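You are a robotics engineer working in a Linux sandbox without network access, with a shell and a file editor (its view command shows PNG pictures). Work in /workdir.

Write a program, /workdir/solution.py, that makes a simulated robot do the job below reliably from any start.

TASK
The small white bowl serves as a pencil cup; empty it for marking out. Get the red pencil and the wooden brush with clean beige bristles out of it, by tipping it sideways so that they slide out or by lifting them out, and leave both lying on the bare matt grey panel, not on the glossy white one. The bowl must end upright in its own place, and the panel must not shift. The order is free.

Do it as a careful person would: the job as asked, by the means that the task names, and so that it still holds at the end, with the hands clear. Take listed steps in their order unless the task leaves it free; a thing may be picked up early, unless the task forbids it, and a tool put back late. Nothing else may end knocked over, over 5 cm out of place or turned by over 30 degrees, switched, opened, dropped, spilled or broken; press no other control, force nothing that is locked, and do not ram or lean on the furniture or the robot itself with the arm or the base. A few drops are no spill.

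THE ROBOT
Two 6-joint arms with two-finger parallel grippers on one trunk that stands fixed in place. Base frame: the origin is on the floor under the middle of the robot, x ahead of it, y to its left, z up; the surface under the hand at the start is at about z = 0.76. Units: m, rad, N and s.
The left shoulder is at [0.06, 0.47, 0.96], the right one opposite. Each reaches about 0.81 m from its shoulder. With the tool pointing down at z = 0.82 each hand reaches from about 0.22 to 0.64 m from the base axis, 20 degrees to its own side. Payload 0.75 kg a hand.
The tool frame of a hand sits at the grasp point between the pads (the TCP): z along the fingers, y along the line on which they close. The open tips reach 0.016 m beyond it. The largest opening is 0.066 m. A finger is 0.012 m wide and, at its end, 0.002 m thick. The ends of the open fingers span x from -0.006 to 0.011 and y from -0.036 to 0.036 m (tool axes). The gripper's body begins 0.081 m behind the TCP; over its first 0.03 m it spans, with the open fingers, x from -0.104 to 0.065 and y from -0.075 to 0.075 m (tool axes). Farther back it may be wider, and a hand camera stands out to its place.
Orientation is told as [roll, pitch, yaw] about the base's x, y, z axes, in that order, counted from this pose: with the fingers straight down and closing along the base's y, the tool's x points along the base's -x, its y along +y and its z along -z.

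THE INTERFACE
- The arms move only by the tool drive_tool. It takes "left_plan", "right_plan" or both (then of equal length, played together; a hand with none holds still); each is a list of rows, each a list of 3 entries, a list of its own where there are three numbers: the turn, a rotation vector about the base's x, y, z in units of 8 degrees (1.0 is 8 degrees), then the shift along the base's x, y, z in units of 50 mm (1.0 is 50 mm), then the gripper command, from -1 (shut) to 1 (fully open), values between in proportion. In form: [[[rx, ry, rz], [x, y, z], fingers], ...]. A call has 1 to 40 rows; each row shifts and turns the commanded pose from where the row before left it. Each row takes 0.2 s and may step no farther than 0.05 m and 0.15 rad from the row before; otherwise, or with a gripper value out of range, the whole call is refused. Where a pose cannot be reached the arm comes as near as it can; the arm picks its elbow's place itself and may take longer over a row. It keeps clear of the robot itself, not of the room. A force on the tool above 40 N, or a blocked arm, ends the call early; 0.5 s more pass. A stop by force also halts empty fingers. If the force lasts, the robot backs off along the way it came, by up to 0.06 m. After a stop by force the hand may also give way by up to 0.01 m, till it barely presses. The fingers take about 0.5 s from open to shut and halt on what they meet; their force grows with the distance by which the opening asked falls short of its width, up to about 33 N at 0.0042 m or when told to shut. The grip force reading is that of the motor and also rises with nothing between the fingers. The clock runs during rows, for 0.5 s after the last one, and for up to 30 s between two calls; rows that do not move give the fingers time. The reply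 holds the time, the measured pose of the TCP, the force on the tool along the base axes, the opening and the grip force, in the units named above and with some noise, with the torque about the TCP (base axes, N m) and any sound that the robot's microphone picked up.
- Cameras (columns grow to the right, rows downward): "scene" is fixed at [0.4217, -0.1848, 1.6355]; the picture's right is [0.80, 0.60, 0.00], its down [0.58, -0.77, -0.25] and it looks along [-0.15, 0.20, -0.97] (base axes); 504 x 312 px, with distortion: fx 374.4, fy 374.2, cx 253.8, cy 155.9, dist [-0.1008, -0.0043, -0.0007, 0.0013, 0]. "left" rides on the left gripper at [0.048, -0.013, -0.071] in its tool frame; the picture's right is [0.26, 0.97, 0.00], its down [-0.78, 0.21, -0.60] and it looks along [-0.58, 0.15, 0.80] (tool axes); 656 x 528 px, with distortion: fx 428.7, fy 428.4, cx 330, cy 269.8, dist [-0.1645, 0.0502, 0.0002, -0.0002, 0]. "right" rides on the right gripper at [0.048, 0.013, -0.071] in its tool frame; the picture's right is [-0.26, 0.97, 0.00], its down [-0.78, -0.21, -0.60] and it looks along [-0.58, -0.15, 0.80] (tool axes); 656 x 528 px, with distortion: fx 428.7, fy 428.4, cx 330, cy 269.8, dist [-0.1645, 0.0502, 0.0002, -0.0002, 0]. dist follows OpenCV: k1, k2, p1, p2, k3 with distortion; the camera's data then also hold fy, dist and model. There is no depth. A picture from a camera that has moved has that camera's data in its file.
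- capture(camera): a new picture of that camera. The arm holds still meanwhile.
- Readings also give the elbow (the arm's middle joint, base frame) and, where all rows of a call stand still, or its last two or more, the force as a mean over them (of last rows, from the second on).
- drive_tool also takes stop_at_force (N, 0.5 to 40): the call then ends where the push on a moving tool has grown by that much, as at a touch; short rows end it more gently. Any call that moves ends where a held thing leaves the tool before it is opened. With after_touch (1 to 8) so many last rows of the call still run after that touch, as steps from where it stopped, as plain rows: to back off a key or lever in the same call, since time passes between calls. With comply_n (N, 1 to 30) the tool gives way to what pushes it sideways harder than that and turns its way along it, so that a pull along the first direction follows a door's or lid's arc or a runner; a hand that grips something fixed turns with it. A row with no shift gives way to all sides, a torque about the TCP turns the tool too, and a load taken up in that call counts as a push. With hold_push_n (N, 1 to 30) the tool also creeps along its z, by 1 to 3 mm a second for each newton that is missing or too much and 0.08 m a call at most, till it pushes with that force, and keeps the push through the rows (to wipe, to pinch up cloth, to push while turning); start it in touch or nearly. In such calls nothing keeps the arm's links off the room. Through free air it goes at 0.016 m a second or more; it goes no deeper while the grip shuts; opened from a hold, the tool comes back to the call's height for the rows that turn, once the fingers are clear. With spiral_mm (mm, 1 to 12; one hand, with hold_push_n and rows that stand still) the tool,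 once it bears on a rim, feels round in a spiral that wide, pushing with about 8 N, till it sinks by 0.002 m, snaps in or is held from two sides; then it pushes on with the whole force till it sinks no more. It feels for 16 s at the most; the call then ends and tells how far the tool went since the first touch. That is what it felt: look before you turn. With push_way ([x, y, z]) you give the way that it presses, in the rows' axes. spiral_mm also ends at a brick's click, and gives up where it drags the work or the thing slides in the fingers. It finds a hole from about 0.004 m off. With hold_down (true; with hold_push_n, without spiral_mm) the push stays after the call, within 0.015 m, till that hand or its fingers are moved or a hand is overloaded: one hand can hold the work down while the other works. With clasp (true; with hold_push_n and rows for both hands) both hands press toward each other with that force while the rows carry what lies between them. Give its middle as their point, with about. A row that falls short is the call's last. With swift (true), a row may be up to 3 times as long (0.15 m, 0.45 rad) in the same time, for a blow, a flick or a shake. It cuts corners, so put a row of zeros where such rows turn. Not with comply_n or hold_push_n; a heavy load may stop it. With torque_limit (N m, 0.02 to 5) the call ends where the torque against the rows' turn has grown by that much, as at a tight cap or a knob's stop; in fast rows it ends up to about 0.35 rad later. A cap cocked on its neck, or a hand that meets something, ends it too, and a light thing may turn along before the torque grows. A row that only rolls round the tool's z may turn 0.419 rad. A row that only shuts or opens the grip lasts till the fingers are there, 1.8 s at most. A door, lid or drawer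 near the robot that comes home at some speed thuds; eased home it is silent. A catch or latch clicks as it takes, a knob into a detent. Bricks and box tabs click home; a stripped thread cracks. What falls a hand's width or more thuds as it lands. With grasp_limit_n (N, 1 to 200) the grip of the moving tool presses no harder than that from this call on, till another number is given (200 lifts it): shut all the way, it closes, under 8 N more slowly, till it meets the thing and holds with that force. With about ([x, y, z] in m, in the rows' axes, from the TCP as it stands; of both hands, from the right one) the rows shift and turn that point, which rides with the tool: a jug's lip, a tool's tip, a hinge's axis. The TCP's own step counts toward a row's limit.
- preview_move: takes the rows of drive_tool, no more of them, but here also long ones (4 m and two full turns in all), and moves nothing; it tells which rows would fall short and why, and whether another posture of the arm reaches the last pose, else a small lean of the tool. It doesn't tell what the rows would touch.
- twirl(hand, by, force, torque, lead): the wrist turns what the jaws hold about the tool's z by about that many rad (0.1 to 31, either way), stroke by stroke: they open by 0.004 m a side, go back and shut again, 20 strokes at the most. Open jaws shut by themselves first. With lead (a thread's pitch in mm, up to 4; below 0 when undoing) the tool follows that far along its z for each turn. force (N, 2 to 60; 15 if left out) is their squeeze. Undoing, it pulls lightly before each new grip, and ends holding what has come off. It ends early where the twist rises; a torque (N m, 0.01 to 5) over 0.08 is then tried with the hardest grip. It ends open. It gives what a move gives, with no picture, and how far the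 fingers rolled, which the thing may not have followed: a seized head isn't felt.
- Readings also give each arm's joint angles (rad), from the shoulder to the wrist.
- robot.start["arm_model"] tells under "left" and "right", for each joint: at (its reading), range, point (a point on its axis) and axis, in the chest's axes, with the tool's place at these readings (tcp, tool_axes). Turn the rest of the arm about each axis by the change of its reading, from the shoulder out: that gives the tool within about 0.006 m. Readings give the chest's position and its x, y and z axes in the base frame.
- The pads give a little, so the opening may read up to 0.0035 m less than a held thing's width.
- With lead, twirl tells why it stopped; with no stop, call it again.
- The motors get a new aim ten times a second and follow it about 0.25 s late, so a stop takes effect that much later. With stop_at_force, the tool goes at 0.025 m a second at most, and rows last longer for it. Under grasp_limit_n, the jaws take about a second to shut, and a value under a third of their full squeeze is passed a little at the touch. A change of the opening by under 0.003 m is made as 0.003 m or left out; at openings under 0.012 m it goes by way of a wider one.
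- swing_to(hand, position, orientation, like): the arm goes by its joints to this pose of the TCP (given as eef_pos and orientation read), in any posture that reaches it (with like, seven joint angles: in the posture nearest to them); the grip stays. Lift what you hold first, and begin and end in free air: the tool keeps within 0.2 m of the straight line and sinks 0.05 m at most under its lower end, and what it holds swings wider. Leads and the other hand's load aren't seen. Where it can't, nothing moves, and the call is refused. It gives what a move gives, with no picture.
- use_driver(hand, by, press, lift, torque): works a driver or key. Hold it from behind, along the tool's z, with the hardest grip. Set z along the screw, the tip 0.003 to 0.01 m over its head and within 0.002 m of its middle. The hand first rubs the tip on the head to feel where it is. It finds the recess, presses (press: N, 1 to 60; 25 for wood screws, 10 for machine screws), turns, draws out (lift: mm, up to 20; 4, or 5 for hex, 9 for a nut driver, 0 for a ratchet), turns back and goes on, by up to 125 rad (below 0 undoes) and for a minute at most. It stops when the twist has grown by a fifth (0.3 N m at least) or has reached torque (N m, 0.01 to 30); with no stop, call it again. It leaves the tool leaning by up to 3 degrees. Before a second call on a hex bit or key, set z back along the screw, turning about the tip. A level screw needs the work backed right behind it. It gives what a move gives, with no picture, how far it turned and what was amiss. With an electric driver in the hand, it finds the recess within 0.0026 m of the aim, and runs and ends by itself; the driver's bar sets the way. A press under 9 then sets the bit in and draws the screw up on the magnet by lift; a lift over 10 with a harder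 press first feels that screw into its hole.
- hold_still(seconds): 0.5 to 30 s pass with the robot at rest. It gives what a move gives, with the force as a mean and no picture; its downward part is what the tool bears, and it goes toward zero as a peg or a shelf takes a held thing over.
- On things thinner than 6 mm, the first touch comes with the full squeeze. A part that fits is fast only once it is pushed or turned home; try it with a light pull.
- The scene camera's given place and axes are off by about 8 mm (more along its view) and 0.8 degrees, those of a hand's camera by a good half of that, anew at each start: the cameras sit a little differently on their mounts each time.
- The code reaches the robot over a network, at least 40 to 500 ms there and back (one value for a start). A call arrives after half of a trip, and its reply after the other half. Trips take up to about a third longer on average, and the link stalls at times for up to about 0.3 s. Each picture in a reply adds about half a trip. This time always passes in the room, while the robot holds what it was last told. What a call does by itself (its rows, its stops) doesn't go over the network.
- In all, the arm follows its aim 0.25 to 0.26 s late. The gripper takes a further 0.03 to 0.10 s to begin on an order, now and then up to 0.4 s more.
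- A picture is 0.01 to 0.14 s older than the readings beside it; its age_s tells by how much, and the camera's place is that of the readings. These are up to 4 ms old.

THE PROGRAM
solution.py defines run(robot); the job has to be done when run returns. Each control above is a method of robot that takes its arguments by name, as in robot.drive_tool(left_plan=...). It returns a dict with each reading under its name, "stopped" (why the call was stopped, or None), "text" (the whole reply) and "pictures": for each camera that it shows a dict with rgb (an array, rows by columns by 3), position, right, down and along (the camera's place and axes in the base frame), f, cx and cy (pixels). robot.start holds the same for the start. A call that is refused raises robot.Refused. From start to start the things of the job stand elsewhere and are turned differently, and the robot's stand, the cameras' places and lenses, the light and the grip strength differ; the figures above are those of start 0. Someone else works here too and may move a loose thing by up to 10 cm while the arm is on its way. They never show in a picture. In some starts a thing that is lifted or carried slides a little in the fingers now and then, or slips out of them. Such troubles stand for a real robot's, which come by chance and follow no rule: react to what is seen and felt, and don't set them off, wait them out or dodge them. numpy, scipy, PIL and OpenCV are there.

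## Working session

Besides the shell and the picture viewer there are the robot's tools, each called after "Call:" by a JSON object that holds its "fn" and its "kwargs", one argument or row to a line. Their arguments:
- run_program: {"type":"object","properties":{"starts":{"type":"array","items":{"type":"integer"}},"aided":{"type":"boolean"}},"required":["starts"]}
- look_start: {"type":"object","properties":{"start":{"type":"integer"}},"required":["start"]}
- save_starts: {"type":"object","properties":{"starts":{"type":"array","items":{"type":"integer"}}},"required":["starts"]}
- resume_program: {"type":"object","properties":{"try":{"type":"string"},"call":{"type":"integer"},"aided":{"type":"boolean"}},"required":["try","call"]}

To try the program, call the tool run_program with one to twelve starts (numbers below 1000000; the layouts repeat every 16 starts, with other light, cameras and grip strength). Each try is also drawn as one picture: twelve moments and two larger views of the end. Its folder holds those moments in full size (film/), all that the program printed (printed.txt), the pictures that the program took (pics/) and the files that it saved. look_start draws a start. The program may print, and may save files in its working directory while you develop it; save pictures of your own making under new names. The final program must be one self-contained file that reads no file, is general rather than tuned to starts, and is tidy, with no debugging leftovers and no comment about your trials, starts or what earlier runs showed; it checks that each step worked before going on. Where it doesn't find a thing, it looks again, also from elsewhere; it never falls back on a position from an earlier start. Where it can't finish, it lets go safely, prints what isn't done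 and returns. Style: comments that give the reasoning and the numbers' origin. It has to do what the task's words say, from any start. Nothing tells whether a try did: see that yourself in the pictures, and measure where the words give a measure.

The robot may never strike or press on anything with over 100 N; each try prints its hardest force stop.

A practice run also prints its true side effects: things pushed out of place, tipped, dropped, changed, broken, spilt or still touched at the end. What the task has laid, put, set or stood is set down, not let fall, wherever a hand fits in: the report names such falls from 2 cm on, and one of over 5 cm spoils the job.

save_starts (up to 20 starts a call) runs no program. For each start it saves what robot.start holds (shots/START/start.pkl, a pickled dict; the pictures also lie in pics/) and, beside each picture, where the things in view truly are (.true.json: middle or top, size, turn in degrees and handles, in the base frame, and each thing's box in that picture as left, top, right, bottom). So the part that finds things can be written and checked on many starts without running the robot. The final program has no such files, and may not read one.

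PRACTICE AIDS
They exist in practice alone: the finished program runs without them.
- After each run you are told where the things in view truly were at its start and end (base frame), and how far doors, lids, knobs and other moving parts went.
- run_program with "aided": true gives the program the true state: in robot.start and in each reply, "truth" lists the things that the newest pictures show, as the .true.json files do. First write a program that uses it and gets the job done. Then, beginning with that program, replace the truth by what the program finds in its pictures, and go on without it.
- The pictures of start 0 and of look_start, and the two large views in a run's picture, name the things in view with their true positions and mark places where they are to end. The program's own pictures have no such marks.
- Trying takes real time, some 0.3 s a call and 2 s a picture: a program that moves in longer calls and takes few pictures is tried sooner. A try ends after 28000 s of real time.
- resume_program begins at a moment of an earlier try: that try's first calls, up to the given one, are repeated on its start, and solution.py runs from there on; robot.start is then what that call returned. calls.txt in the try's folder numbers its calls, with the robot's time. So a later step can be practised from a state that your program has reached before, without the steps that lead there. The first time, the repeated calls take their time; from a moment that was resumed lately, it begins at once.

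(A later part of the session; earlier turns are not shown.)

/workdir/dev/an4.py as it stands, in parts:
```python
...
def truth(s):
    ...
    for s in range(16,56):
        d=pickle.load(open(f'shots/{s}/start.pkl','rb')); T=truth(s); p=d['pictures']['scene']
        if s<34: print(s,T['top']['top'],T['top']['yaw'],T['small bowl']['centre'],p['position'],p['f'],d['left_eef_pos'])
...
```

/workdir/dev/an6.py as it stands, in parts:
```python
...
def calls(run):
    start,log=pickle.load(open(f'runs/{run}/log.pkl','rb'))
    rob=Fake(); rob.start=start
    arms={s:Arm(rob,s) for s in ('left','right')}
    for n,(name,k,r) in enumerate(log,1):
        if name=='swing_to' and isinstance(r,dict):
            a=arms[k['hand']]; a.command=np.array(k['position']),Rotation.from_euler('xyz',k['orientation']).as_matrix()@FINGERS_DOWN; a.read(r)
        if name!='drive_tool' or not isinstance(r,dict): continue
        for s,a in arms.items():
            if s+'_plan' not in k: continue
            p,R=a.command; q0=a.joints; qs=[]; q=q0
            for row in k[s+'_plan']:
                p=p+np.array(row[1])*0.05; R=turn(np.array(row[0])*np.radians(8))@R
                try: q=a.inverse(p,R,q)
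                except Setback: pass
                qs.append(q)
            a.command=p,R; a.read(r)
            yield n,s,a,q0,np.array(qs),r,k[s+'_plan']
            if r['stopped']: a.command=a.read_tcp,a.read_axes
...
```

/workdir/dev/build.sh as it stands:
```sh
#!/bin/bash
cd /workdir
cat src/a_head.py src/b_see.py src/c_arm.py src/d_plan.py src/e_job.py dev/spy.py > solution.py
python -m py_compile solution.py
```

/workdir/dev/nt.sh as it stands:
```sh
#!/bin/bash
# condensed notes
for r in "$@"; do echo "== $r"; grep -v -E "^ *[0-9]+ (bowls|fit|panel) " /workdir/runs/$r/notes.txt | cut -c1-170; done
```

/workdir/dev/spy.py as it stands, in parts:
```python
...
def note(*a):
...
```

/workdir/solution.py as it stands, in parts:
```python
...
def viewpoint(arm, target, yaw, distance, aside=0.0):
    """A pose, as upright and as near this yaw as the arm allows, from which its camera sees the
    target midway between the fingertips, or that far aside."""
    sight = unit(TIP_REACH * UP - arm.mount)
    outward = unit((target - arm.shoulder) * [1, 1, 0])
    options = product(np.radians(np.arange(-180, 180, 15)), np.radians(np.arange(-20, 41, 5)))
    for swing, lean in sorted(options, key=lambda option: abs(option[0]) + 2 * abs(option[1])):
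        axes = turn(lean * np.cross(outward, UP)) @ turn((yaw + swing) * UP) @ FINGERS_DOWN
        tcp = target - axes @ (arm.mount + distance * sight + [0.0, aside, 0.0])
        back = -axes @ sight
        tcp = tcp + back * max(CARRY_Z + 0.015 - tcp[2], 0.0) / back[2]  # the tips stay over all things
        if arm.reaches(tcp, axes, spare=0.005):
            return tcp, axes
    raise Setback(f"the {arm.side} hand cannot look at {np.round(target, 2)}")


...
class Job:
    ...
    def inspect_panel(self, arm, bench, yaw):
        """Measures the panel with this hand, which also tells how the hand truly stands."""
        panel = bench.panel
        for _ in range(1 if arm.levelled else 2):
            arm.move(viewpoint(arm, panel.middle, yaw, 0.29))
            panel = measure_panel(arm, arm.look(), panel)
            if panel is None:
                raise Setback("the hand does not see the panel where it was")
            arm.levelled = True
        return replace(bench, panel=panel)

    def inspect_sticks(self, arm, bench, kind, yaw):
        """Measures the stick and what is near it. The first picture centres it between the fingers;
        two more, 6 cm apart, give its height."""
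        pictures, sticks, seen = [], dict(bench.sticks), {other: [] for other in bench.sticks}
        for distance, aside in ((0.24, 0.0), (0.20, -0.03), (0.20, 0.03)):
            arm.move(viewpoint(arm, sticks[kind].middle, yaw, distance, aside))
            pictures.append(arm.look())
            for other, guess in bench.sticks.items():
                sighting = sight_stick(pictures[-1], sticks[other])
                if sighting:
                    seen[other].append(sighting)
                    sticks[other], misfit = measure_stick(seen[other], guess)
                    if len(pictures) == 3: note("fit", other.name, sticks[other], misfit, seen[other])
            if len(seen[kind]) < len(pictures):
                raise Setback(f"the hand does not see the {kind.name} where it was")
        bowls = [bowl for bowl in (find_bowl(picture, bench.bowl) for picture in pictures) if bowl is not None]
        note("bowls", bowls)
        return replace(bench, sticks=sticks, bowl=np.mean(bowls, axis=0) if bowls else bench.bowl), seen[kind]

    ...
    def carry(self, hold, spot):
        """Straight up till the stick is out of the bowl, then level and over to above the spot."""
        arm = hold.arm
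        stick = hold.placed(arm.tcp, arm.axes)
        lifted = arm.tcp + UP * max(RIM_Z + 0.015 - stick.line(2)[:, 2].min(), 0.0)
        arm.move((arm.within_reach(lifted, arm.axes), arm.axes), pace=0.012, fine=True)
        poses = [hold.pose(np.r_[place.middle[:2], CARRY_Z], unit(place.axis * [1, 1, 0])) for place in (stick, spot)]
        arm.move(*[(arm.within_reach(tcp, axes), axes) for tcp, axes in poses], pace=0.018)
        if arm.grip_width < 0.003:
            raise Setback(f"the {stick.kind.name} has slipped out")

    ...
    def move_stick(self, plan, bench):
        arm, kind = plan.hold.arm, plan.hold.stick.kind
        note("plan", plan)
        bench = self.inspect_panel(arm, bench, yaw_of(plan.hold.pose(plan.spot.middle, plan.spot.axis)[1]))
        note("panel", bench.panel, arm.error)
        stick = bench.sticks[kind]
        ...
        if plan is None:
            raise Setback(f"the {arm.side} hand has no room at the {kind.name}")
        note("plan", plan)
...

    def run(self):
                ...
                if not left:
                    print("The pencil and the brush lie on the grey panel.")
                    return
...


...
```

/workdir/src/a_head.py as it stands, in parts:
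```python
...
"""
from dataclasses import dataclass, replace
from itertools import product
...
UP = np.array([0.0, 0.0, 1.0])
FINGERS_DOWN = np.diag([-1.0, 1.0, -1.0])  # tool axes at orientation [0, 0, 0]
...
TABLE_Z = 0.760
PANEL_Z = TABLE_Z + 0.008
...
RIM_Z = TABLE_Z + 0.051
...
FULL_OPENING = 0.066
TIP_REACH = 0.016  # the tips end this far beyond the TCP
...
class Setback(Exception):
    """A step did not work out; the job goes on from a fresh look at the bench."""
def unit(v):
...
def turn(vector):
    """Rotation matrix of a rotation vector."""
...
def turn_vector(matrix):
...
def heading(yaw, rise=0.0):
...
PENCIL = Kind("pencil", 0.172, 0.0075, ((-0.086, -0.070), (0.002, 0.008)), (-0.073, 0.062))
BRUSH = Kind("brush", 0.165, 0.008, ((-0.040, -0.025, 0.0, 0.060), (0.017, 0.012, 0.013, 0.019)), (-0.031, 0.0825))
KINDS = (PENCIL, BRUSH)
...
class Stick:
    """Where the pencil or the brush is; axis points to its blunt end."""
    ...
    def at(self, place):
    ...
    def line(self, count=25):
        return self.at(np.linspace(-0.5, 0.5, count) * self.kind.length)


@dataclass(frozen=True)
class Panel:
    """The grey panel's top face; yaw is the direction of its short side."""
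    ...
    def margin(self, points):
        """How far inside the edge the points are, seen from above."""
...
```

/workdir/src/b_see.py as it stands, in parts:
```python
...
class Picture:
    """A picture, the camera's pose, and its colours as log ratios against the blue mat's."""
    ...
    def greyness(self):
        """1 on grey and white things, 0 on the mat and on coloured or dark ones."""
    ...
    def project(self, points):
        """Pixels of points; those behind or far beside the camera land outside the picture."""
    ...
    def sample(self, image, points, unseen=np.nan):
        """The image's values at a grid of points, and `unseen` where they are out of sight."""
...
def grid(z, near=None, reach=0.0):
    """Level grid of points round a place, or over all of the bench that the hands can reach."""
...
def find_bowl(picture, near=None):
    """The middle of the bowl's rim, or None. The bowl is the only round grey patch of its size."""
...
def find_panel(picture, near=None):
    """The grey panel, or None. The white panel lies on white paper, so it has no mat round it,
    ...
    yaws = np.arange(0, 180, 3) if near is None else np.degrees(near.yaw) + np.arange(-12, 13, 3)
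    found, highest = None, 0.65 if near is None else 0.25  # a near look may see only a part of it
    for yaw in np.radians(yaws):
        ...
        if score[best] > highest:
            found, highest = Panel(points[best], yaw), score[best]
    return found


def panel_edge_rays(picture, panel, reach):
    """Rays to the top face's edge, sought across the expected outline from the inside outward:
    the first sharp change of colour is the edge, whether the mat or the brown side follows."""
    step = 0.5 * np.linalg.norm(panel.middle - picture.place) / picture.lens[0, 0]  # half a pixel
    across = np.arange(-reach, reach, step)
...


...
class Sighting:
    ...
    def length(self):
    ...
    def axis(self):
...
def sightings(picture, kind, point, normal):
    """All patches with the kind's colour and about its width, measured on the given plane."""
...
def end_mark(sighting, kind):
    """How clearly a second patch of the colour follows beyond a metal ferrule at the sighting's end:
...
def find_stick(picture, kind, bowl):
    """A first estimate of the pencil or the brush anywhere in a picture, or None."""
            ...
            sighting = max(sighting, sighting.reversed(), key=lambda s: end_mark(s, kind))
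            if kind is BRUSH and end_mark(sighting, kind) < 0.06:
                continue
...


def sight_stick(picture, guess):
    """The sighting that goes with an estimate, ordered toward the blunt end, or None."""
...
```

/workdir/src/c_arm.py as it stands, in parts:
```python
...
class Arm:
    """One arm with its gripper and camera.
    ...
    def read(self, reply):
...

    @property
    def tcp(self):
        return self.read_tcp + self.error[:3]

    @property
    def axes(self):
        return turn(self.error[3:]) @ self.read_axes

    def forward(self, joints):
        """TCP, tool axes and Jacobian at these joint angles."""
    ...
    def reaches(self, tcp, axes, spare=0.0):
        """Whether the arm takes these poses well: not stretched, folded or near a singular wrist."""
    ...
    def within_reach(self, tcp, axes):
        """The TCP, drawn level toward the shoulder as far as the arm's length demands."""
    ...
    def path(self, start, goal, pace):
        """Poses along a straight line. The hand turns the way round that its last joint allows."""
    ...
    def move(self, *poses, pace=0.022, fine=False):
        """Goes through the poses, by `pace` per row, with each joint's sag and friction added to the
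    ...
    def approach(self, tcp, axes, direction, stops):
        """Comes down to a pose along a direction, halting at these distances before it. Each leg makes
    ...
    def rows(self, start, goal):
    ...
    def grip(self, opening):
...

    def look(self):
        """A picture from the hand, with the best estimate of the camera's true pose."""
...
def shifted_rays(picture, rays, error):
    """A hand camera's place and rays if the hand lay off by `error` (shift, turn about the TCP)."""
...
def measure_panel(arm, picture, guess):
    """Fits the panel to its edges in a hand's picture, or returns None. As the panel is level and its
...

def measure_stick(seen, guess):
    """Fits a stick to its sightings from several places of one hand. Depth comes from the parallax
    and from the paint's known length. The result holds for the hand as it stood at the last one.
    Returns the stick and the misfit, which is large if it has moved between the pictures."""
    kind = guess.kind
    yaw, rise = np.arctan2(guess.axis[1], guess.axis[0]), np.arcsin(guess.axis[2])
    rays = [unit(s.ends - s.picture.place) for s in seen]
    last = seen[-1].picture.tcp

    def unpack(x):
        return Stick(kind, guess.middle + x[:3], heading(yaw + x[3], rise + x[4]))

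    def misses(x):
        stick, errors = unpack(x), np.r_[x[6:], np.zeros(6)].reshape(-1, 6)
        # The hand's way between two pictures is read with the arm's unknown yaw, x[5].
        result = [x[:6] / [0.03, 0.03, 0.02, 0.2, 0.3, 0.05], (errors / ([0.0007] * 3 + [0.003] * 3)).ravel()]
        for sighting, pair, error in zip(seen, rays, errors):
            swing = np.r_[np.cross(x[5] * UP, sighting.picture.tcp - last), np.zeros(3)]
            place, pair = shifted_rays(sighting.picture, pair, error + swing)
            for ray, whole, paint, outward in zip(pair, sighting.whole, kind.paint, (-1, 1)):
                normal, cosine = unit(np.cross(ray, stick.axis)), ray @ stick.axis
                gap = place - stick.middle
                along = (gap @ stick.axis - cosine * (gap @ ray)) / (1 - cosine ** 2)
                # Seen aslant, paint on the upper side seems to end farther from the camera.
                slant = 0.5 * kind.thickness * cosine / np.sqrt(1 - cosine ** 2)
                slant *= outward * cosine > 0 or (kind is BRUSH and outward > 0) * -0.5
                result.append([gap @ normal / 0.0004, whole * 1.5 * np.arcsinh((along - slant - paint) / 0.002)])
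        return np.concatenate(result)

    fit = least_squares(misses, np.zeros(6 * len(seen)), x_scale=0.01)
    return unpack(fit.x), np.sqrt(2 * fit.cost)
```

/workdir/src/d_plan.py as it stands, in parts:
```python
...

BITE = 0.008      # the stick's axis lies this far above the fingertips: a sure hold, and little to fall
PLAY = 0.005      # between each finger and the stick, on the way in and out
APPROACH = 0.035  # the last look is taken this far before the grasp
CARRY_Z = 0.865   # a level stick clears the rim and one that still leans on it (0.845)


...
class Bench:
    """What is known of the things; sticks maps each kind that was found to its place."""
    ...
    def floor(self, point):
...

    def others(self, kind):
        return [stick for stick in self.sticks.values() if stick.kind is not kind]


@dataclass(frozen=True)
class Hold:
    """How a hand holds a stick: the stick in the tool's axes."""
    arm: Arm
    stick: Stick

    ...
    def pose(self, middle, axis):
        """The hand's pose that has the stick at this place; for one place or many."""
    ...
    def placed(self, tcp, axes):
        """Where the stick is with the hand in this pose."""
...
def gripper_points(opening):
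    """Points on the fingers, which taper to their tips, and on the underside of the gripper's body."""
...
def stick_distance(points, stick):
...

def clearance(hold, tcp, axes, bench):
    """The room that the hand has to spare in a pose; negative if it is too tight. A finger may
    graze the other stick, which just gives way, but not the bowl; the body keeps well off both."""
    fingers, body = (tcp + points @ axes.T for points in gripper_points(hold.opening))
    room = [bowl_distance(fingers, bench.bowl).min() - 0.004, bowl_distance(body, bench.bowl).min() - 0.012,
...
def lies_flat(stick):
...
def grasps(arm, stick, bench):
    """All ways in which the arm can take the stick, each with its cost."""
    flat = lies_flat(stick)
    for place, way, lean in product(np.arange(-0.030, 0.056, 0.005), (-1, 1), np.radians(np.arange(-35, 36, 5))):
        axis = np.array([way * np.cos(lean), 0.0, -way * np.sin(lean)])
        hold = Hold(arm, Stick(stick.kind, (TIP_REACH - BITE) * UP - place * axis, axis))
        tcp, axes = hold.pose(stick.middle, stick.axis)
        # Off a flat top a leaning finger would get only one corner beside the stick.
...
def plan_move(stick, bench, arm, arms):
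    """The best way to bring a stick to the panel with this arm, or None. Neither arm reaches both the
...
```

```bash
cd /workdir && python dev/mont.py 009_start6:5,33,59 009_start5:5 && dev/nt.sh 009_start6
```

```text
== 009_start6
  5    TRUE pencil [435.  99. 810.] -90.0 23 [0.778, 0.842]
  5    TRUE paint brush [460.  99. 809.] -93.0 20 [0.776, 0.842]
  5 survey [panel [ 370. -150.] yaw 84.0] [456.  56. 811.] [pen [441.8  98.3 811. ] yaw 83.3 rise 20.3] [bru [466.   94.4 811. ] yaw 79.4 rise 20.3]
  5 plan [right c=2.2 final=True s=-26 way=-1 lean=10 -> [bru [ 372.5 -126.1  772. ] yaw 14.0 rise 0.0]]
  7    TRUE bare panel [ 362. -150.  764.] -96.0 0 [0.76, 0.768]
  7    TRUE small bowl [450.  60. 786.] -90.0 0 [0.76, 0.811]
 15 plan [right c=2.2 final=True s=-27 way=-1 lean=15 -> [bru [ 361.4 -125.7  772. ] yaw 14.0 rise 0.0]]
 17 close fit brush [bru [469.7  92.2 808.4] yaw 87.8 rise 19.3] 10.2 <136 w15.6 11>
 20 at grasp [ 0.2 -0.6  0.3] [-0.05  0.29 -0.46]
 21 grip 0.0075
 24    TRUE pencil [437. 101. 810.] -90.0 23 [0.778, 0.842]
 24    TRUE paint brush [ 374. -116.  883.] -165.0 89 [0.858, 0.907]
 24    TRUE small bowl [452.  61. 786.] -90.0 0 [0.76, 0.811]
 24 hover [bru [ 361.6 -124.9  870.2] yaw 13.8 rise 0.7] [panel [ 361.8 -156.7] yaw 82.6] [ 0.   0.  -1.5] [-2.1  -2.99  0.02]
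 28 at release [ 1.  -1.8 -0.8] [bru [ 362.4 -127.6  781.2] yaw 14.0 rise -0.1]
 29 opened [ 1.7  0.1 -0.5]
 33    TRUE paint brush [ 375. -115.  777.] -164.0 90 [0.766, 0.788]
 33 survey [panel [ 370. -150.] yaw 84.0] [458.  58. 811.] [pen [443.3  99.5 811. ] yaw 83.0 rise 20.3]
 33 plan [right c=1.6 final=True s=-21 way=-1 lean=10 -> [pen [ 372.5 -126.1  771.8] yaw 14.0 rise 0.0]]
 41 plan [right c=2.0 final=True s=-17 way=-1 lean=15 -> [pen [ 362.2 -125.2  771.8] yaw 14.0 rise 0.0]]
 43 close fit pencil [pen [445.4  97.1 809.3] yaw 90.9 rise 18.5] 7.7 <156 w6.6 01>
 46 at grasp [ 0.2 -0.6  0.7] [ 0.19 -0.11 -0.03]
 47 grip 0.0039
 50    TRUE pencil [ 365. -120.  878.] -165.0 14 [0.859, 0.897]
 50 hover [pen [ 363.2 -125.4  869.8] yaw 14.0 rise 0.5] [panel [ 362.8 -156. ] yaw 82.7] [ 0.   0.  -1.5] [-2.05 -3.17  0.02]
 54 at release [2.2 1.6 9.1] [pen [ 364.5 -123.5  791.4] yaw 13.9 rise 0.7]
 55 opened [-0.  -2.9 -5. ]
 59    TRUE pencil [ 364. -119.  790.] -164.0 9 [0.783, 0.796]
 59    TRUE paint brush [ 376. -115.  777.] -163.0 90 [0.766, 0.788]
 59 survey [panel [ 370. -150.] yaw 84.0] [458.  58. 811.] [pen [ 378.4 -117.3  768. ] yaw 15.7 rise 0.0]
 59 cpu 6.9
```

View /workdir/view/a.png

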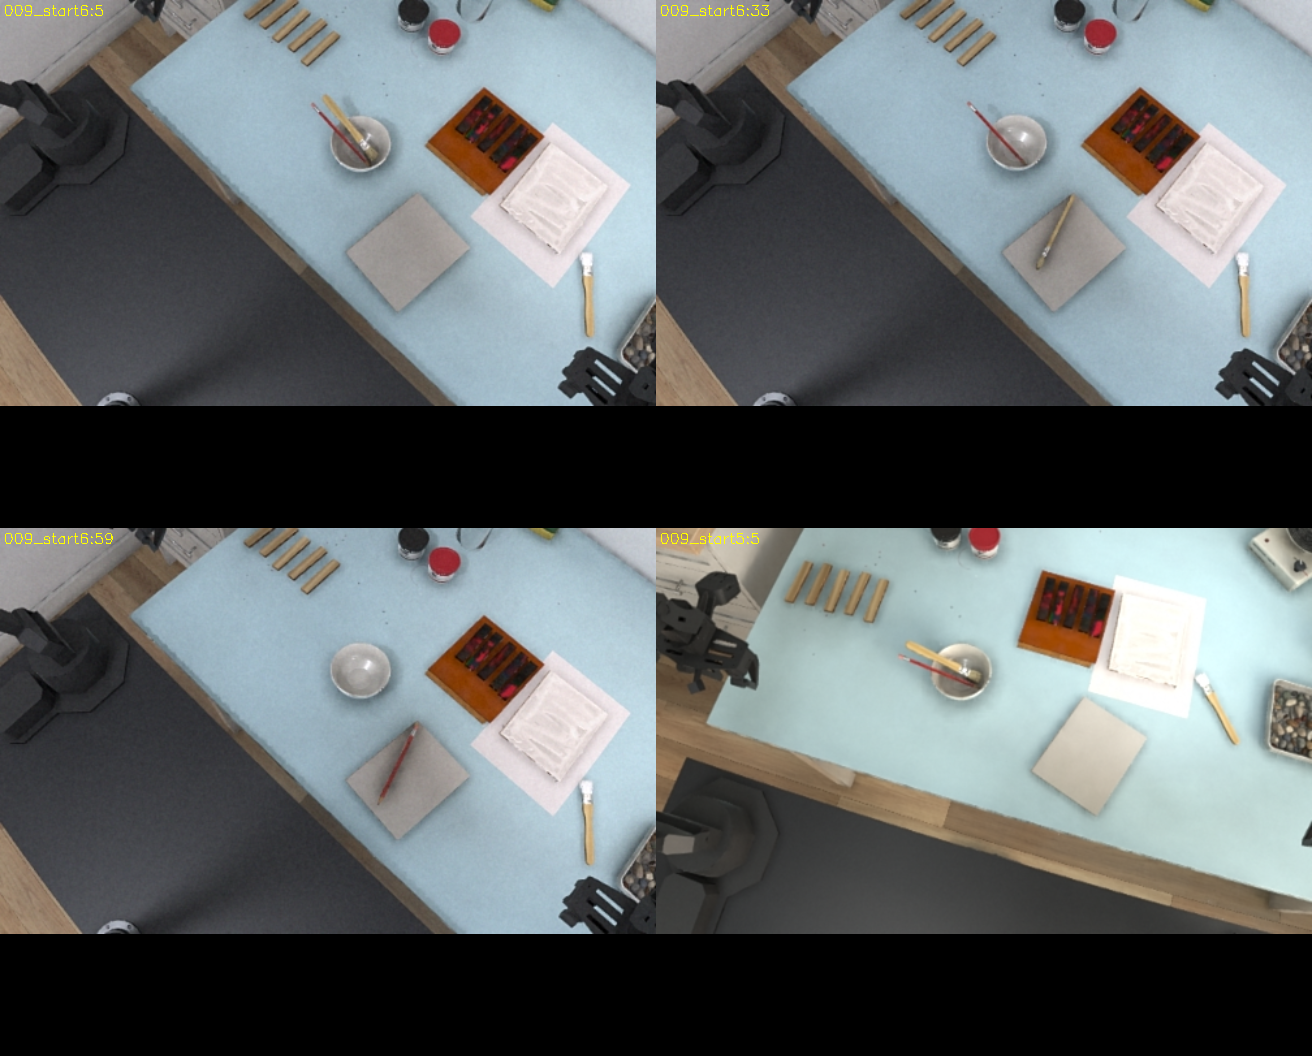

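```bash
cd /workdir && python - <<'E'
p='src/c_arm.py'; s=open(p).read()
i=s.index('def measure_stick')
s=s[:i]+'''def measure_stick(seen, guess):
    """Fits a stick to its sightings from several places of one hand. Depth comes from the parallax
    and from the paint's known length. The result holds for the hand as it stood at the last one.
    Returns the stick and the misfit, which is large if it has moved between the pictures."""
    kind, pictures = guess.kind, [sighting.picture for sighting in seen]
    yaw, rise = np.arctan2(guess.axis[1], guess.axis[0]), np.arcsin(guess.axis[2])
    rays = [unit(sighting.ends - sighting.picture.place) for sighting in seen]
    # The unknowns count in their likely sizes: the stick's shift, yaw and rise, the arm's yaw, and the
    # drift of the hand's error up to the next picture. That error of some 0.05 rad turns with the hand.
    sizes = [[0.03, 0.03, 0.02, 0.2, 0.3, 0.05]]
    for this, then in zip(pictures, pictures[1:]):
        way, angle = np.linalg.norm(then.tcp - this.tcp), np.linalg.norm(turn_vector(this.axes.T @ then.axes))
        sizes.append(np.repeat([0.0003 + 0.008 * way + 0.005 * angle, 0.001 + 0.03 * way + 0.03 * angle], 3))

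    def unpack(x):
        (*shift, swing, tilt, arm_yaw), *drifts = x.reshape(-1, 6) * sizes
        errors = np.cumsum([np.zeros(6)] + drifts[::-1], axis=0)[::-1]
        errors[:, :3] += np.cross(arm_yaw * UP, [picture.tcp - pictures[-1].tcp for picture in pictures])
        return Stick(kind, guess.middle + shift, heading(yaw + swing, rise + tilt)), errors

    def misses(x):
        (stick, errors), result = unpack(x), [x]
        for sighting, pair, error in zip(seen, rays, errors):
            place, pair = shifted_rays(sighting.picture, pair, error)
            gap = place - stick.middle
            for ray, whole, paint, outward in zip(pair, sighting.whole, kind.paint, (-1, 1)):
                cosine = ray @ stick.axis
                sine = np.sqrt(1 - cosine ** 2)
                beyond = (gap @ stick.axis - cosine * (gap @ ray)) / sine - paint * sine
                # Seen aslant, paint on the upper side seems to end farther from the camera.
                beyond -= 0.5 * kind.thickness * cosine * (outward * cosine > 0 or (kind is BRUSH and outward > 0) * -0.5)
                # The centre line is seen to 0.4 mm; an end to 2 mm, but now and then it is far off.
                result.append([gap @ np.cross(ray, stick.axis) / sine / 0.0004, whole * 1.5 * np.arcsinh(beyond / 0.002)])
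        return np.concatenate(result)

    fit = least_squares(misses, np.zeros(6 * len(seen)))
    return unpack(fit.x)[0], np.sqrt(2 * fit.cost)

'''
open(p,'w').write(s)
E
cat > dev/t_sight.py <<'E'
import sys,pickle
exec(''.join(open(f'src/{n}.py').read() for n in ('a_head','b_see','c_arm')))
class Fake:
    def capture(s,camera): return {'pictures':{camera:s.pic}}
ims=[]
for run,kind,ns,mid,side,err in (('009_start6',BRUSH,(11,13,15,17),(0.466,0.094,0.811),'right',(-2.1,-3,0)),('009_start6',PENCIL,(37,39,41,43),(0.443,0.099,0.811),'right',(-2.1,-3,0)),
      ('009_start0',BRUSH,(11,13,15,17),(0.47,0.15,0.811),'left',(0.5,-3.8,0)),('009_start0',PENCIL,(37,39,41,43),(0.44,0.15,0.811),'left',(0.5,-3.8,0))):
    start,log=pickle.load(open(f'runs/{run}/log.pkl','rb')); rob=Fake(); rob.start=start; a=Arm(rob,side); a.error[3:]=np.radians(err); a.error[2]=-0.0015
    g=Stick(kind,np.array(mid),heading(1.52,0.35)); seen=[]; m=g
    for n in ns:
        rob.pic=log[n-1][2]['pictures'][side]; p=a.look(); s=sight_stick(p,m)
        seen.append(s); m,c=measure_stick(seen,g)
        print(run,n,round(s.length*1e3),[int(w) for w in s.whole],np.round(m.middle*1e3,1),np.round(np.degrees(np.arcsin(m.axis[2])),1),round(c,1))
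        if n==ns[-1]:
            im=rob.pic['rgb'][:,:,::-1].copy()
            for e in p.project(s.ends): cv2.circle(im,tuple(int(v) for v in e),5,(0,255,0),1)
            for e in p.project(m.at(np.array(kind.paint))): cv2.circle(im,tuple(int(v) for v in e),3,(255,0,255),-1)
            ims.append(im)
cv2.imwrite('view/a.png',np.vstack([np.hstack(ims[:2]),np.hstack(ims[2:])]))
E
python dev/t_sight.py
```

```text
009_start6 11 117 [1, 1] [458.5  97.  812. ] 20.6 0.3
009_start6 13 123 [1, 0] [458.4  95.3 813. ] 20.9 0.9
009_start6 15 116 [1, 1] [461.8  96.6 810.2] 21.4 2.0
009_start6 17 134 [1, 1] [468.9  96.6 818.1] 21.5 3.8
009_start6 37 137 [1, 1] [435.1 101.8 812.7] 18.9 0.5
009_start6 39 137 [1, 1] [436.2 101.  812.5] 19.4 1.5
009_start6 41 139 [1, 1] [438.  100.5 812.1] 19.7 1.9
009_start6 43 155 [0, 1] [444.4 101.  818.5] 20.4 3.5
009_start0 11 128 [1, 1] [467.4 144.3 813.2] 18.0 0.4
009_start0 13 119 [1, 1] [465.2 145.4 815.4] 19.3 1.3
009_start0 15 119 [1, 1] [464.7 146.9 812.3] 17.7 1.6
009_start0 17 120 [1, 0] [463.5 145.8 811.4] 18.0 2.2
009_start0 37 148 [1, 1] [441.8 144.9 812.3] 19.0 0.6
009_start0 39 139 [1, 1] [440.1 146.4 813.9] 19.5 1.8
009_start0 41 140 [1, 1] [440.4 147.5 808.4] 17.4 2.4
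009_start0 43 88 [1, 0] [434.1 148.7 806.6] 18.2 2.8
```

View /workdir/view/a.png

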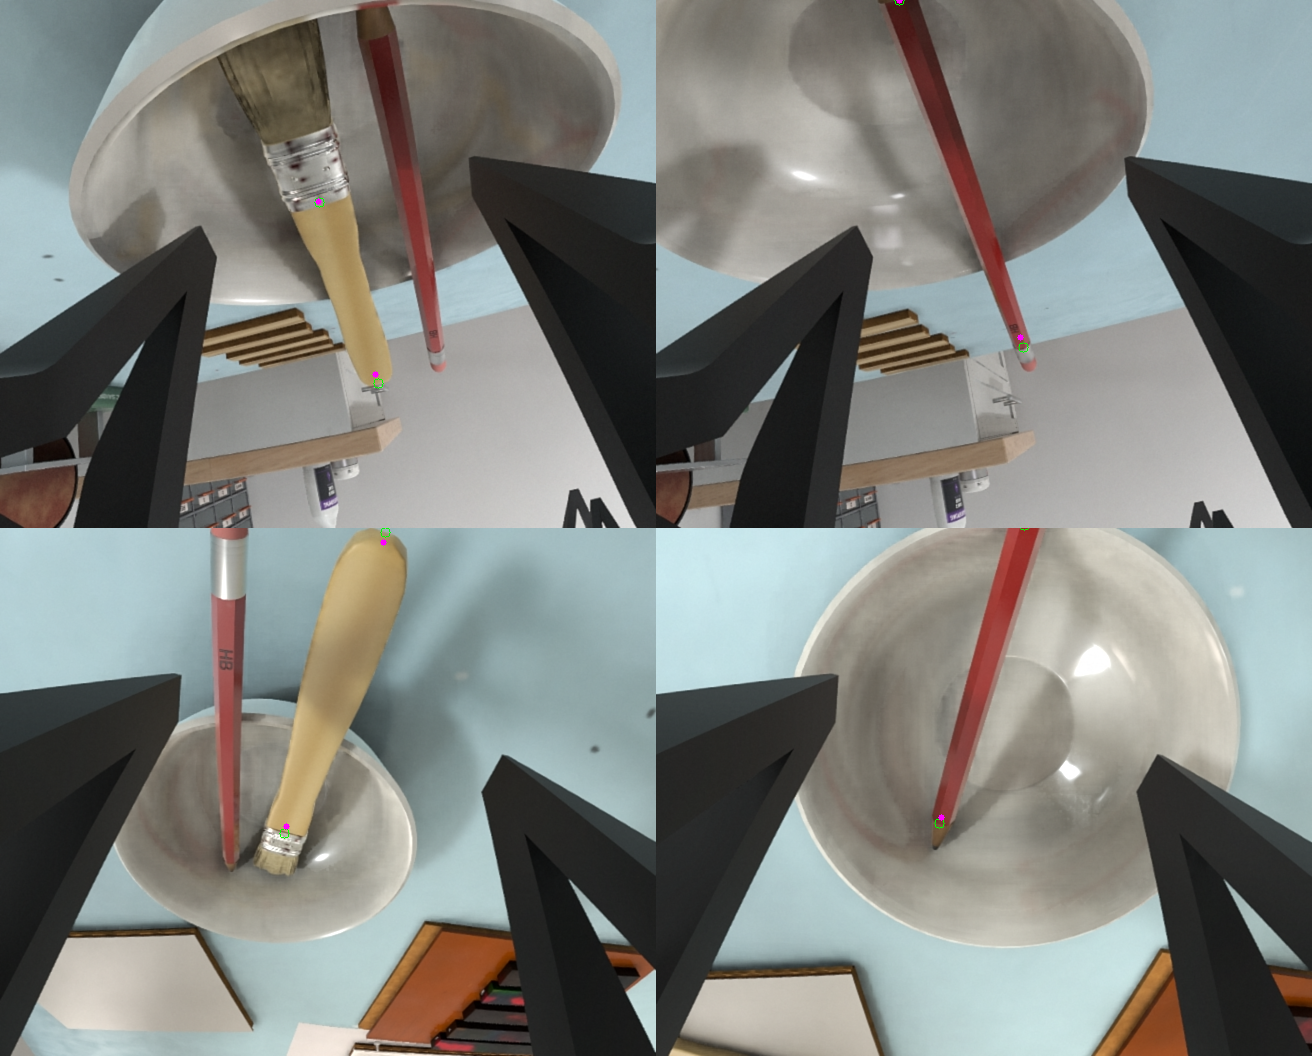

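```bash
cd /workdir && python - <<'E'
p='src/b_see.py'; s=open(p).read()
s=s.replace("end_mark(sighting, kind) < 0.06","end_mark(sighting, kind) < 0.09")
s=s.replace('''            found, highest = Panel(points[best], yaw), score[best]
    return found
''','''            found, highest = Panel(points[best], yaw), score[best]
    if found is None:
        return None
    # Its face is plain, unlike a tray of pebbles; what lies on it covers less than half.
    light = picture.sample(picture.light, points)[found.margin(points) > 0.01]
    light = light[np.isfinite(light)]
    return found if len(light) and np.median(np.abs(light - np.median(light))) < 0.12 else None
''')
open(p,'w').write(s)
E
cat > dev/t_pan.py <<'E'
import sys,pickle,glob; sys.path.insert(0,'dev')
src=''.join(open(f'src/{n}.py').read() for n in ('a_head','b_see'))
src=src.replace("return found if len(light) and np.median(np.abs(light - np.median(light))) < 0.12 else None","return found,highest,np.median(np.abs(light - np.median(light)))")
exec(src)
from an4 import truth
def pics():
    for s in range(56):
        d=pickle.load(open(f'shots/{s}/start.pkl','rb')); yield f's{s}',d['pictures']['scene'],truth(s)['bare panel']['centre']
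    for r in sorted(glob.glob('runs/009*')):
        start,log=pickle.load(open(r+'/log.pkl','rb')); c=truth(int(r.split('start')[1]))['bare panel']['centre']
        for i,(n,k,rep) in enumerate(log):
            if n=='capture': yield f'{r[5:]}:{i+1}{k["camera"][0]}',rep['pictures'][k['camera']],c
good=[];bad=[]
for name,d,c in pics():
    r=find_panel(Picture(d))
    if r is None: continue
    (good if np.linalg.norm(r[0].middle-c)<0.06 else bad).append((round(float(r[2]),3),round(float(r[1]),2),name,np.round(r[0].middle[:2],2).tolist()))
print(len(good),sorted(good)[-6:]); print(sorted(good,key=lambda g:g[1])[:5]); print(sorted(bad))
E
python dev/t_pan.py
```

```text
77 [(0.067, 0.76, '009_start2:35r', [0.48, -0.21]), (0.071, 0.73, 's3', [0.33, -0.19]), (0.071, 0.85, '009_start2:33s', [0.46, -0.21]), (0.077, 0.81, '009_start2:59s', [0.46, -0.21]), (0.079, 0.97, '009_start1:59s', [0.39, -0.21]), (0.08, 0.94, '009_start0:80s', [0.37, -0.11])]
[(0.009, 0.66, 's8', [0.36, -0.1]), (0.022, 0.66, 's35', [0.31, -0.19]), (0.03, 0.68, 's31', [0.42, -0.15]), (0.043, 0.69, 's26', [0.41, -0.17]), (0.029, 0.71, 's2', [0.46, -0.21])]
[]
```

```bash
cd /workdir && grep -h "survey" runs/009_start4/notes.txt runs/009_start5/notes.txt | cut -c1-120 | head; git status 2>/dev/null | head -1; python - <<'E'
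import sys,pickle,glob; sys.path.insert(0,'dev')
src=''.join(open(f'src/{n}.py').read() for n in ('a_head','b_see'))
src=src.replace("return found if len(light) and np.median(np.abs(light - np.median(light))) < 0.12 else None","return found,highest,np.median(np.abs(light - np.median(light)))").replace("None, 0.65 if","None, 0.2 if")
exec(src)
from an4 import truth
out=[]
for s in range(56):
    d=pickle.load(open(f'shots/{s}/start.pkl','rb')); p=Picture(d['pictures']['scene']); c=np.array(truth(s)['bare panel']['centre'])
    g=grid(PANEL_Z,c,0.14); px=p.project(g.reshape(-1,3)).round().astype(int); m=np.zeros_like(p.hidden,dtype=np.uint8)
    cv2.fillConvexPoly(m,cv2.convexHull(px[(px>-90).all(1)]),1); p.hidden|=m>0
    r=find_panel(p)
    if r: out.append((round(float(r[1]),2),round(float(r[2]),3),s,np.round(r[0].middle[:2],2).tolist()))
print(sorted(out)[::-1][:10])
E
```

```text
  5 survey [panel [ 430. -136.] yaw 33.0] [496. 172. 811.] [pen [480.8 212.  811. ] yaw 90.8 rise 20.3]
 33 survey [panel [ 430. -136.] yaw 33.0] [496. 172. 811.] [pen [ 405.7 -148.2  768. ] yaw 104.4 rise 0.0]
  5 survey [panel [ 408. -134.] yaw 69.0] [492. 150. 811.] [pen [478.1 192.  811. ] yaw 82.5 rise 20.3] [bru [501.8 188.
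 15 survey [panel [ 408. -134.] yaw 69.0] [492. 150. 811.] [pen [478.2 192.6 811. ] yaw 82.5 rise 20.3] [bru [501.9 188.
 41 survey [panel [ 408. -134.] yaw 69.0] [492. 150. 811.] [pen [ 423.  -108.5  768. ] yaw 140.0 rise 0.0] [bru [501.8 1
 49 survey [panel [ 408. -134.] yaw 69.0] [492. 150. 811.] [pen [ 423.  -108.6  768. ] yaw 140.0 rise 0.0] [bru [502.  1
[(0.61, 0.022, 54, [0.72, -0.29]), (0.6, 0.16, 42, [0.57, -0.65]), (0.6, 0.028, 30, [0.72, -0.33]), (0.57, 0.025, 22, [0.7, -0.32]), (0.57, 0.022, 41, [0.74, -0.26]), (0.56, 0.027, 50, [0.73, -0.33]), (0.55, 0.175, 53, [0.61, -0.57]), (0.55, 0.002, 5, [0.76, -0.21]), (0.54, 0.081, 24, [0.55, 0.65]), (0.54, 0.074, 39, [0.68, 0.65])]
```

```bash
cd /workdir && python - <<'E'
p='src/b_see.py'; s=open(p).read()
i=s.index("    if found is None:\n        return None\n    # Its face is plain"); j=s.index("def panel_edge_rays")
s=s[:i]+"    return found\n\n\n"+s[j:]
open(p,'w').write(s)
E
python - <<'E'
import sys,pickle,glob,json; sys.path.insert(0,'dev')
exec(''.join(open(f'src/{n}.py').read() for n in ('a_head','b_see')))
from an4 import truth
print(list(truth(6).keys()))
A=[]
for s in range(56):
    d=pickle.load(open(f'shots/{s}/start.pkl','rb')); p=Picture(d['pictures']['scene']); T=truth(s)
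    k=[n for n in T if 'panel' in n and n!='bare panel']
    if not k: continue
    row=[]
    for n in ('bare panel',k[0]):
        c=np.array(T[n]['centre']); g=grid(PANEL_Z,c,0.13); L=p.sample(p.light,g); r=np.linalg.norm(g-c,axis=-1); G=p.sample(p.greyness(),g)
        row+= [np.nanmedian(L[r<0.05]), np.nanmedian(L[r<0.05])-np.nanmedian(L[(G<0.1)&(np.abs(p.sample(p.warm,g))<0.1)])]
    A.append(row)
A=np.array(A); print(np.round(np.nanpercentile(A,(0,5,50,95,100),axis=0),2))
E
```

```text
['pencil', 'top', 'paint brush', 'bare panel', 'small bowl', 'painted board', 'red-tipped slat', 'blue-dabbed slat', 'glued panel', 'red-streaked slat', 'pink-and-green slat', 'red-blotched slat', 'glue brush', 'unpainted slat']
[[-0.1 -0.1 -0.4 -0.5]
 [-0.1 -0.1 -0.3 -0.4]
 [-0.  -0.1  0.1  0. ]
 [ 0.1  0.1  0.3  0.1]
 [ 0.2  0.3  0.3  0.1]]<stdin>:13: RuntimeWarning: All-NaN slice encountered
```

```bash
cd /workdir && python - <<'E'
p='src/d_plan.py'; s=open(p).read()
s=s.replace('''BITE = 0.008      # the stick's axis lies this far above the fingertips: a sure hold, and little to fall
PLAY = 0.005      # between each finger and the stick, on the way in and out
APPROACH = 0.035  # the last look is taken this far before the grasp
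CARRY_Z = 0.865   # a level stick clears the rim and one that still leans on it (0.845)
''','''BITE = 0.0085    # the stick's axis lies this far above the fingertips: a sure hold, and little to fall
PLAY = 0.005     # between each finger and the stick, on the way in and out
CARRY_Z = 0.865  # a level stick clears the rim and one that still leans on it (0.845)
''')
s=s.replace('''    def others(self, kind):
        return [stick for stick in self.sticks.values() if stick.kind is not kind]
''','''    def others(self, kind):
        return [stick for stick in self.sticks.values() if stick.kind is not kind]

    def aligned(self, panel):
        """The same bench as a camera has it that sees the panel there."""
        shift, picture = panel.middle - self.panel.middle, copy(self.picture)
        picture.place = picture.place + shift
        return Bench(picture, panel, self.bowl + shift, {kind: stick.shifted(shift) for kind, stick in self.sticks.items()})
''')
s=s.replace('''def clearance(hold, tcp, axes, bench):''','''def clearance(hold, tcp, axes, bench, opening=None):''')
s=s.replace("gripper_points(hold.opening))","gripper_points(opening or hold.opening))")
s=s.replace('''    flat = lies_flat(stick)
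    for place, way, lean in product(np.arange(-0.030, 0.056, 0.005), (-1, 1), np.radians(np.arange(-35, 36, 5))):
        axis = np.array([way * np.cos(lean), 0.0, -way * np.sin(lean)])
        hold = Hold(arm, Stick(stick.kind, (TIP_REACH - BITE) * UP - place * axis, axis))
''','''    kind, flat = stick.kind, lies_flat(stick)
    bite = kind.thickness / 2 + 0.0015 if flat else BITE  # the tips just bear on the top under it
    # Only the paint is gripped: the brush's flat ferrule would roll it onto its edge.
    places = [place for place in np.arange(-0.030, 0.056, 0.005) if place > kind.paint[0] + 0.015]
    for place, way, lean in product(places, (-1, 1), np.radians(np.arange(-35, 36, 5))):
        axis = np.array([way * np.cos(lean), 0.0, -way * np.sin(lean)])
        hold = Hold(arm, Stick(kind, (TIP_REACH - bite) * UP - place * axis, axis))
''')
open(p,'w').write(s)
p='src/a_head.py'; s=open(p).read()
s=s.replace("from dataclasses import","from collections import Counter\nfrom copy import copy\nfrom dataclasses import")
s=s.replace('''        return self.at(np.linspace(-0.5, 0.5, count) * self.kind.length)
''','''        return self.at(np.linspace(-0.5, 0.5, count) * self.kind.length)

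    def shifted(self, shift):
        return replace(self, middle=self.middle + shift)
''')
open(p,'w').write(s)
p='src/c_arm.py'; s=open(p).read()
s=s.replace('''    def look(self):''','''    def sink_and_open(self):
        """Lets go of a thing without a plan: straight down, till it touches or is just over the panel's height."""
        low = np.r_[self.command[0][:2], PANEL_Z + TIP_REACH + 0.015], self.command[1]
        reply = self.robot.drive_tool(**{self.side + "_plan": self.rows(self.command, low)}, stop_at_force=10)
        self.read(reply)
        self.command, self.in_step = (self.read_tcp, self.read_axes), False
        self.grip(self.grip_width + 0.01)

    def look(self):''')
s=s.replace('''    def forward(self, joints):''','''    @property
    def holding(self):
        """Shut fingers read 4 mm or more on the pencil, and next to nothing when empty."""
        return self.opening == 0 and self.grip_width > 0.0025

    def forward(self, joints):''')
open(p,'w').write(s)
E
cat > src/e_job.py <<'E'
# ---------------------------------------------------------------------------- the job

ROUNDS = 14  # two moves do the job; the rest are for hand-overs, slips and things that were moved


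def viewpoint(arm, target, yaw, distance, aside=0.0):
    """A pose, as upright and as near this yaw as the arm allows, from which its camera sees the
    target midway between the fingertips, or that far aside."""
    sight = unit(TIP_REACH * UP - arm.mount)
    outward = unit((target - arm.shoulder) * [1, 1, 0])
    options = product(np.radians(np.arange(-180, 180, 15)), np.radians(np.arange(-20, 41, 5)))
    for swing, lean in sorted(options, key=lambda option: abs(option[0]) + 2 * abs(option[1])):
        axes = turn(lean * np.cross(outward, UP)) @ turn((yaw + swing) * UP) @ FINGERS_DOWN
        tcp = target - axes @ (arm.mount + distance * sight + [0.0, aside, 0.0])
        back = -axes @ sight
        tcp = tcp + back * max(CARRY_Z + 0.015 - tcp[2], 0.0) / back[2]  # the tips stay over all things
        if arm.reaches(tcp, axes, spare=0.005):
            return tcp, axes
    raise Setback(f"the {arm.side} hand cannot look at {np.round(target, 2)}")


def yaw_of(hold, stick):
    """The hand's yaw when it holds the stick at this place."""
    axes = hold.pose(stick.middle, stick.axis)[1]
    return np.arctan2(-axes[0, 1], axes[1, 1])


def inspect_panel(arm, bench, yaw):
    """Measures the panel with this hand, which also tells how the hand truly stands."""
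    panel = bench.panel
    for _ in range(1 if arm.levelled else 2):
        arm.move(viewpoint(arm, panel.middle, yaw, 0.29))
        panel = measure_panel(arm, arm.look(), panel)
        if panel is None:
            raise Setback("the hand does not see the panel where it was")
        arm.levelled = True
    note("panel", panel, arm.error)
    if np.linalg.norm(panel.middle - bench.panel.middle) > 0.045:  # more than the cameras disagree
        raise Setback("the panel has moved")
    return bench.aligned(panel)


def inspect_sticks(arm, bench, kind, yaw):
    """Measures the stick and what is near it. The first picture centres it between the fingers;
    two more, 6 cm apart, give its height. Returns the bench and the stick's sightings."""
    sticks, bowls = dict(bench.sticks), []
    seen = {each: [] for each, stick in sticks.items() if stick_distance(stick.line(), sticks[kind]).min() < 0.06}
    for distance, aside in ((0.24, 0.0), (0.20, -0.03), (0.20, 0.03)):
        arm.move(viewpoint(arm, sticks[kind].middle, yaw, distance, aside))
        picture = arm.look()
        for each in seen:
            sighting = sight_stick(picture, sticks[each])
            if sighting:
                seen[each].append(sighting)
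                sticks[each], misfit = measure_stick(seen[each], bench.sticks[each])
                if aside > 0: note("fit", sticks[each], misfit, seen[each])
            elif each is kind:
                raise Setback(f"the hand does not see the {kind.name} where it was")
        bowls.append(find_bowl(picture, bench.bowl))
    bowls = [bowl for bowl in bowls if bowl is not None]
    note("bowls", bowls)
    return replace(bench, sticks=sticks, bowl=np.mean(bowls, axis=0) if bowls else bench.bowl), seen[kind]


def close_in(hold, bench, seen):
    """Measures the stick twice more with the hand turned as it will grip, since the hand's error
    changes by up to a centimetre with its posture. Ends straight before the grasp."""
    arm, stick = hold.arm, bench.sticks[hold.stick.kind]
    tcp, axes = hold.pose(stick.middle, stick.axis)
    offsets = np.array([[0.0, 0.025 * np.sign(arm.mount[1]), -0.075], [0.0, 0.0, -0.035]])
    # The fingers stay wide open for these looks, so beside the bowl they are taken from farther back.
    while min(clearance(hold, tcp + axes @ offset, axes, bench, FULL_OPENING) for offset in offsets) < 0.002:
        offsets[:, 2] -= 0.01
    for offset in offsets:
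        tcp, axes = hold.pose(stick.middle, stick.axis)
        arm.move((arm.within_reach(tcp + axes @ offset, axes), axes), pace=0.015)
        sighting = sight_stick(arm.look(), stick)
        if sighting is None:
            raise Setback(f"the {stick.kind.name} is no longer under the hand")
        seen = seen + [sighting]
        stick, misfit = measure_stick(seen, bench.sticks[stick.kind])
        note("close fit", stick, misfit, [sighting], offset)
        if misfit > 10:
            raise Setback(f"the {stick.kind.name} has moved")
    return stick


def take(hold, stick):
    """Grips the stick, and returns the hold as it turned out."""
    arm = hold.arm
    tcp, axes = hold.pose(stick.middle, stick.axis)
    arm.grip(hold.opening)
    arm.approach(tcp, axes, axes[:, 2], (0.02, 0.006, 0.0))
    note("at grasp", np.r_[(arm.tcp - tcp) @ axes, turn_vector(axes.T @ arm.axes)])
    arm.grip(0.0)
    note("grip", arm.grip_width)
    if not arm.holding:
        raise Setback(f"the fingers missed the {stick.kind.name}")
    middle = (stick.middle - arm.tcp) @ arm.axes * [1, 0, 1]  # the fingers have centred it
    return replace(hold, stick=Stick(stick.kind, middle, unit(stick.axis @ arm.axes * [1, 0, 1])))


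def carry(hold, spot):
    """Up till the stick is out of the bowl, then level and over to above the spot."""
    arm = hold.arm
    stick = hold.placed(arm.tcp, arm.axes)
    lift = UP * max(RIM_Z + 0.015 - stick.line(2)[:, 2].min(), 0.0)
    lift += 0.025 * stick.axis[2] * stick.axis  # its lower end draws back from the bowl's wall
    arm.move((arm.within_reach(arm.tcp + lift, arm.axes), arm.axes), pace=0.012, fine=True)
    poses = [hold.pose(np.r_[place.middle[:2], CARRY_Z], unit(place.axis * [1, 1, 0])) for place in (stick, spot)]
    arm.move(*[(arm.within_reach(tcp, axes), axes) for tcp, axes in poses], pace=0.018)
    if not arm.holding:
        raise Setback(f"the {stick.kind.name} has slipped out")


def lay(hold, spot, floor):
    """Sets the stick down. The fingertips stay 4 mm over the floor, or they might drag the panel."""
    arm = hold.arm
    tcp, axes = hold.pose(spot.middle, spot.axis)
    tips = tcp + gripper_points(0.01)[0] @ axes.T
    tcp = tcp + UP * max(floor + 0.004 - tips[:, 2].min(), 0.0)
    arm.move((arm.within_reach(tcp + 0.03 * UP, axes), axes), pace=0.015)
    arm.approach(tcp, axes, -UP, (0.015, 0.005, 0.0))
    note("at release", arm.tcp - tcp, hold.placed(arm.tcp, arm.axes))
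    if not arm.holding:
        raise Setback(f"the {spot.kind.name} has slipped out")
    arm.grip(hold.opening)
    arm.move((arm.within_reach(arm.tcp - 0.03 * axes[:, 2], axes), axes), pace=0.01, fine=True)


class Job:
    def __init__(self, robot):
        self.robot = robot
        self.troubles = (Setback, robot.Refused, ValueError)  # the last is a fit that breaks down
        self.arms = [Arm(robot, side) for side in ("left", "right")]
        self.left = list(KINDS)
        self.laid = {}             # what a hand has set down on the panel, and where; not what fell there
        self.taken = None          # the last hold, and the place that its stick came from
        self.failures = Counter()  # per kind and arm, so that another way is tried next

    def park(self):
        for arm in self.arms:
            arm.rise(CARRY_Z + 0.04)
        for arm in self.arms:
            arm.park()

    def overviews(self):
        """The scene camera's picture and then, for as long as more are wanted, the hands' from above."""
        self.park()
        yield Picture(self.robot.capture(camera="scene")["pictures"]["scene"])
        for arm in self.arms:
            for x, y in ((0.30, 0.25), (0.50, 0.20), (0.45, 0.0), (0.32, -0.05)):
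                arm.move(viewpoint(arm, np.array([x, y * np.sign(arm.shoulder[1]), TABLE_Z]), 0.0, 0.36))
                yield arm.look()
            arm.park()

    def survey(self):
        """Finds the bowl, the panel and the sticks, as far as any camera shows them."""
        first, bowl, panel, sticks = None, None, None, {}
        for picture in self.overviews():
            first, seen = first or picture, find_panel(picture)
            panel = panel or seen
            if seen and np.linalg.norm(panel.middle - seen.middle) < 0.06:
                picture.place += panel.middle - seen.middle  # brings the cameras to agree
            bowl = find_bowl(picture) if bowl is None else bowl
            if bowl is not None:
                sticks = {kind: stick for kind in KINDS if (stick := sticks.get(kind) or find_stick(picture, kind, bowl))}
            if panel and len(sticks) == len(KINDS):
                break
        self.park()
        if bowl is None or panel is None:
            raise Setback("the bowl or the grey panel is not in sight")
        note("survey", panel, bowl, *sticks.values())
        return Bench(first, panel, bowl, sticks)

    def is_done(self, kind, bench):
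        """Set down by hand and seen wholly on the panel, to within the 3 mm that a survey can tell."""
        stick = bench.sticks.get(kind)
        return kind in self.laid and stick is not None and bench.panel.margin(stick.line()).min() > -0.003

    def choose(self, bench, kinds):
        plans = [(plan.cost + 1.5 * self.failures[kind, arm], plan) for kind, arm in product(kinds, self.arms)
                 if (plan := plan_move(bench.sticks[kind], bench, arm, self.arms))]
        if not plans:
            raise Setback("what is left is out of sight or cannot be taken")
        return min(plans, key=lambda pair: pair[0])[1]

    def move_stick(self, plan, survey):
        arm, kind = plan.hold.arm, plan.hold.stick.kind
        note("plan", plan)
        bench = inspect_panel(arm, survey, yaw_of(plan.hold, plan.spot))
        bench, seen = inspect_sticks(arm, bench, kind, yaw_of(plan.hold, bench.sticks[kind]))
        plan = plan_move(bench.sticks[kind], bench, arm, self.arms)
        if plan is None:
            raise Setback(f"the {arm.side} hand has no room at the {kind.name}")
        note("plan", plan)
        stick = close_in(plan.hold, bench, seen)
        self.laid.pop(kind, None)
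        hold = take(plan.hold, stick)
        self.taken = hold, stick
        carry(hold, plan.spot)
        arm.look(); note("hover", hold.placed(arm.tcp, arm.axes))
        lay(hold, plan.spot, bench.floor(plan.spot.middle))
        if plan.final:
            self.laid[kind] = plan.spot.shifted(survey.panel.middle - bench.panel.middle)

    def let_go(self):
        """Puts back what a hand still holds after a setback, or failing that lowers it where it is."""
        for arm in self.arms:
            if arm.holding and self.taken:
                hold, origin = self.taken
                with suppress(*self.troubles):
                    carry(hold, origin)
                    lay(hold, origin.shifted(0.004 * UP), TABLE_Z)
            if arm.holding:
                arm.sink_and_open()
        self.taken = None

    def round(self):
        """Surveys the bench, and moves one stick if any is left."""
        bench = self.survey()
        self.left = [kind for kind in KINDS if not self.is_done(kind, bench)]
        if self.left:
            # One that was laid and is now covered cannot be taken, but it is still in the way.
            kinds = [kind for kind in self.left if kind in bench.sticks]
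            bench = replace(bench, sticks={**self.laid, **bench.sticks})
            plan = self.choose(bench, kinds)
            attempt = plan.hold.stick.kind, plan.hold.arm
            self.failures[attempt] += 1
            self.move_stick(plan, bench)
            self.failures[attempt] = 0

    def run(self):
        setbacks = 0
        for _ in range(ROUNDS):
            try:
                self.let_go()
                self.round()
            except self.troubles as trouble:
                print("Setback:", trouble)
                note("SETBACK", repr(trouble))
                setbacks += 1
                if setbacks > 4: break
            if not self.left:
                print("The pencil and the brush lie on the grey panel.")
                return
        with suppress(*self.troubles):
            self.let_go()
            self.park()
            bench = self.survey()
            self.left = [kind for kind in KINDS if not self.is_done(kind, bench)]
        print("Not seen lying on the grey panel:", ", ".join(kind.name for kind in self.left) or "nothing")


def run(robot):
    Job(robot).run()
E
sed -i 's/^from copy import copy/from contextlib import suppress\nfrom copy import copy/' src/a_head.py; dev/build.sh; python --version
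```

```text
Python 3.13.15
```

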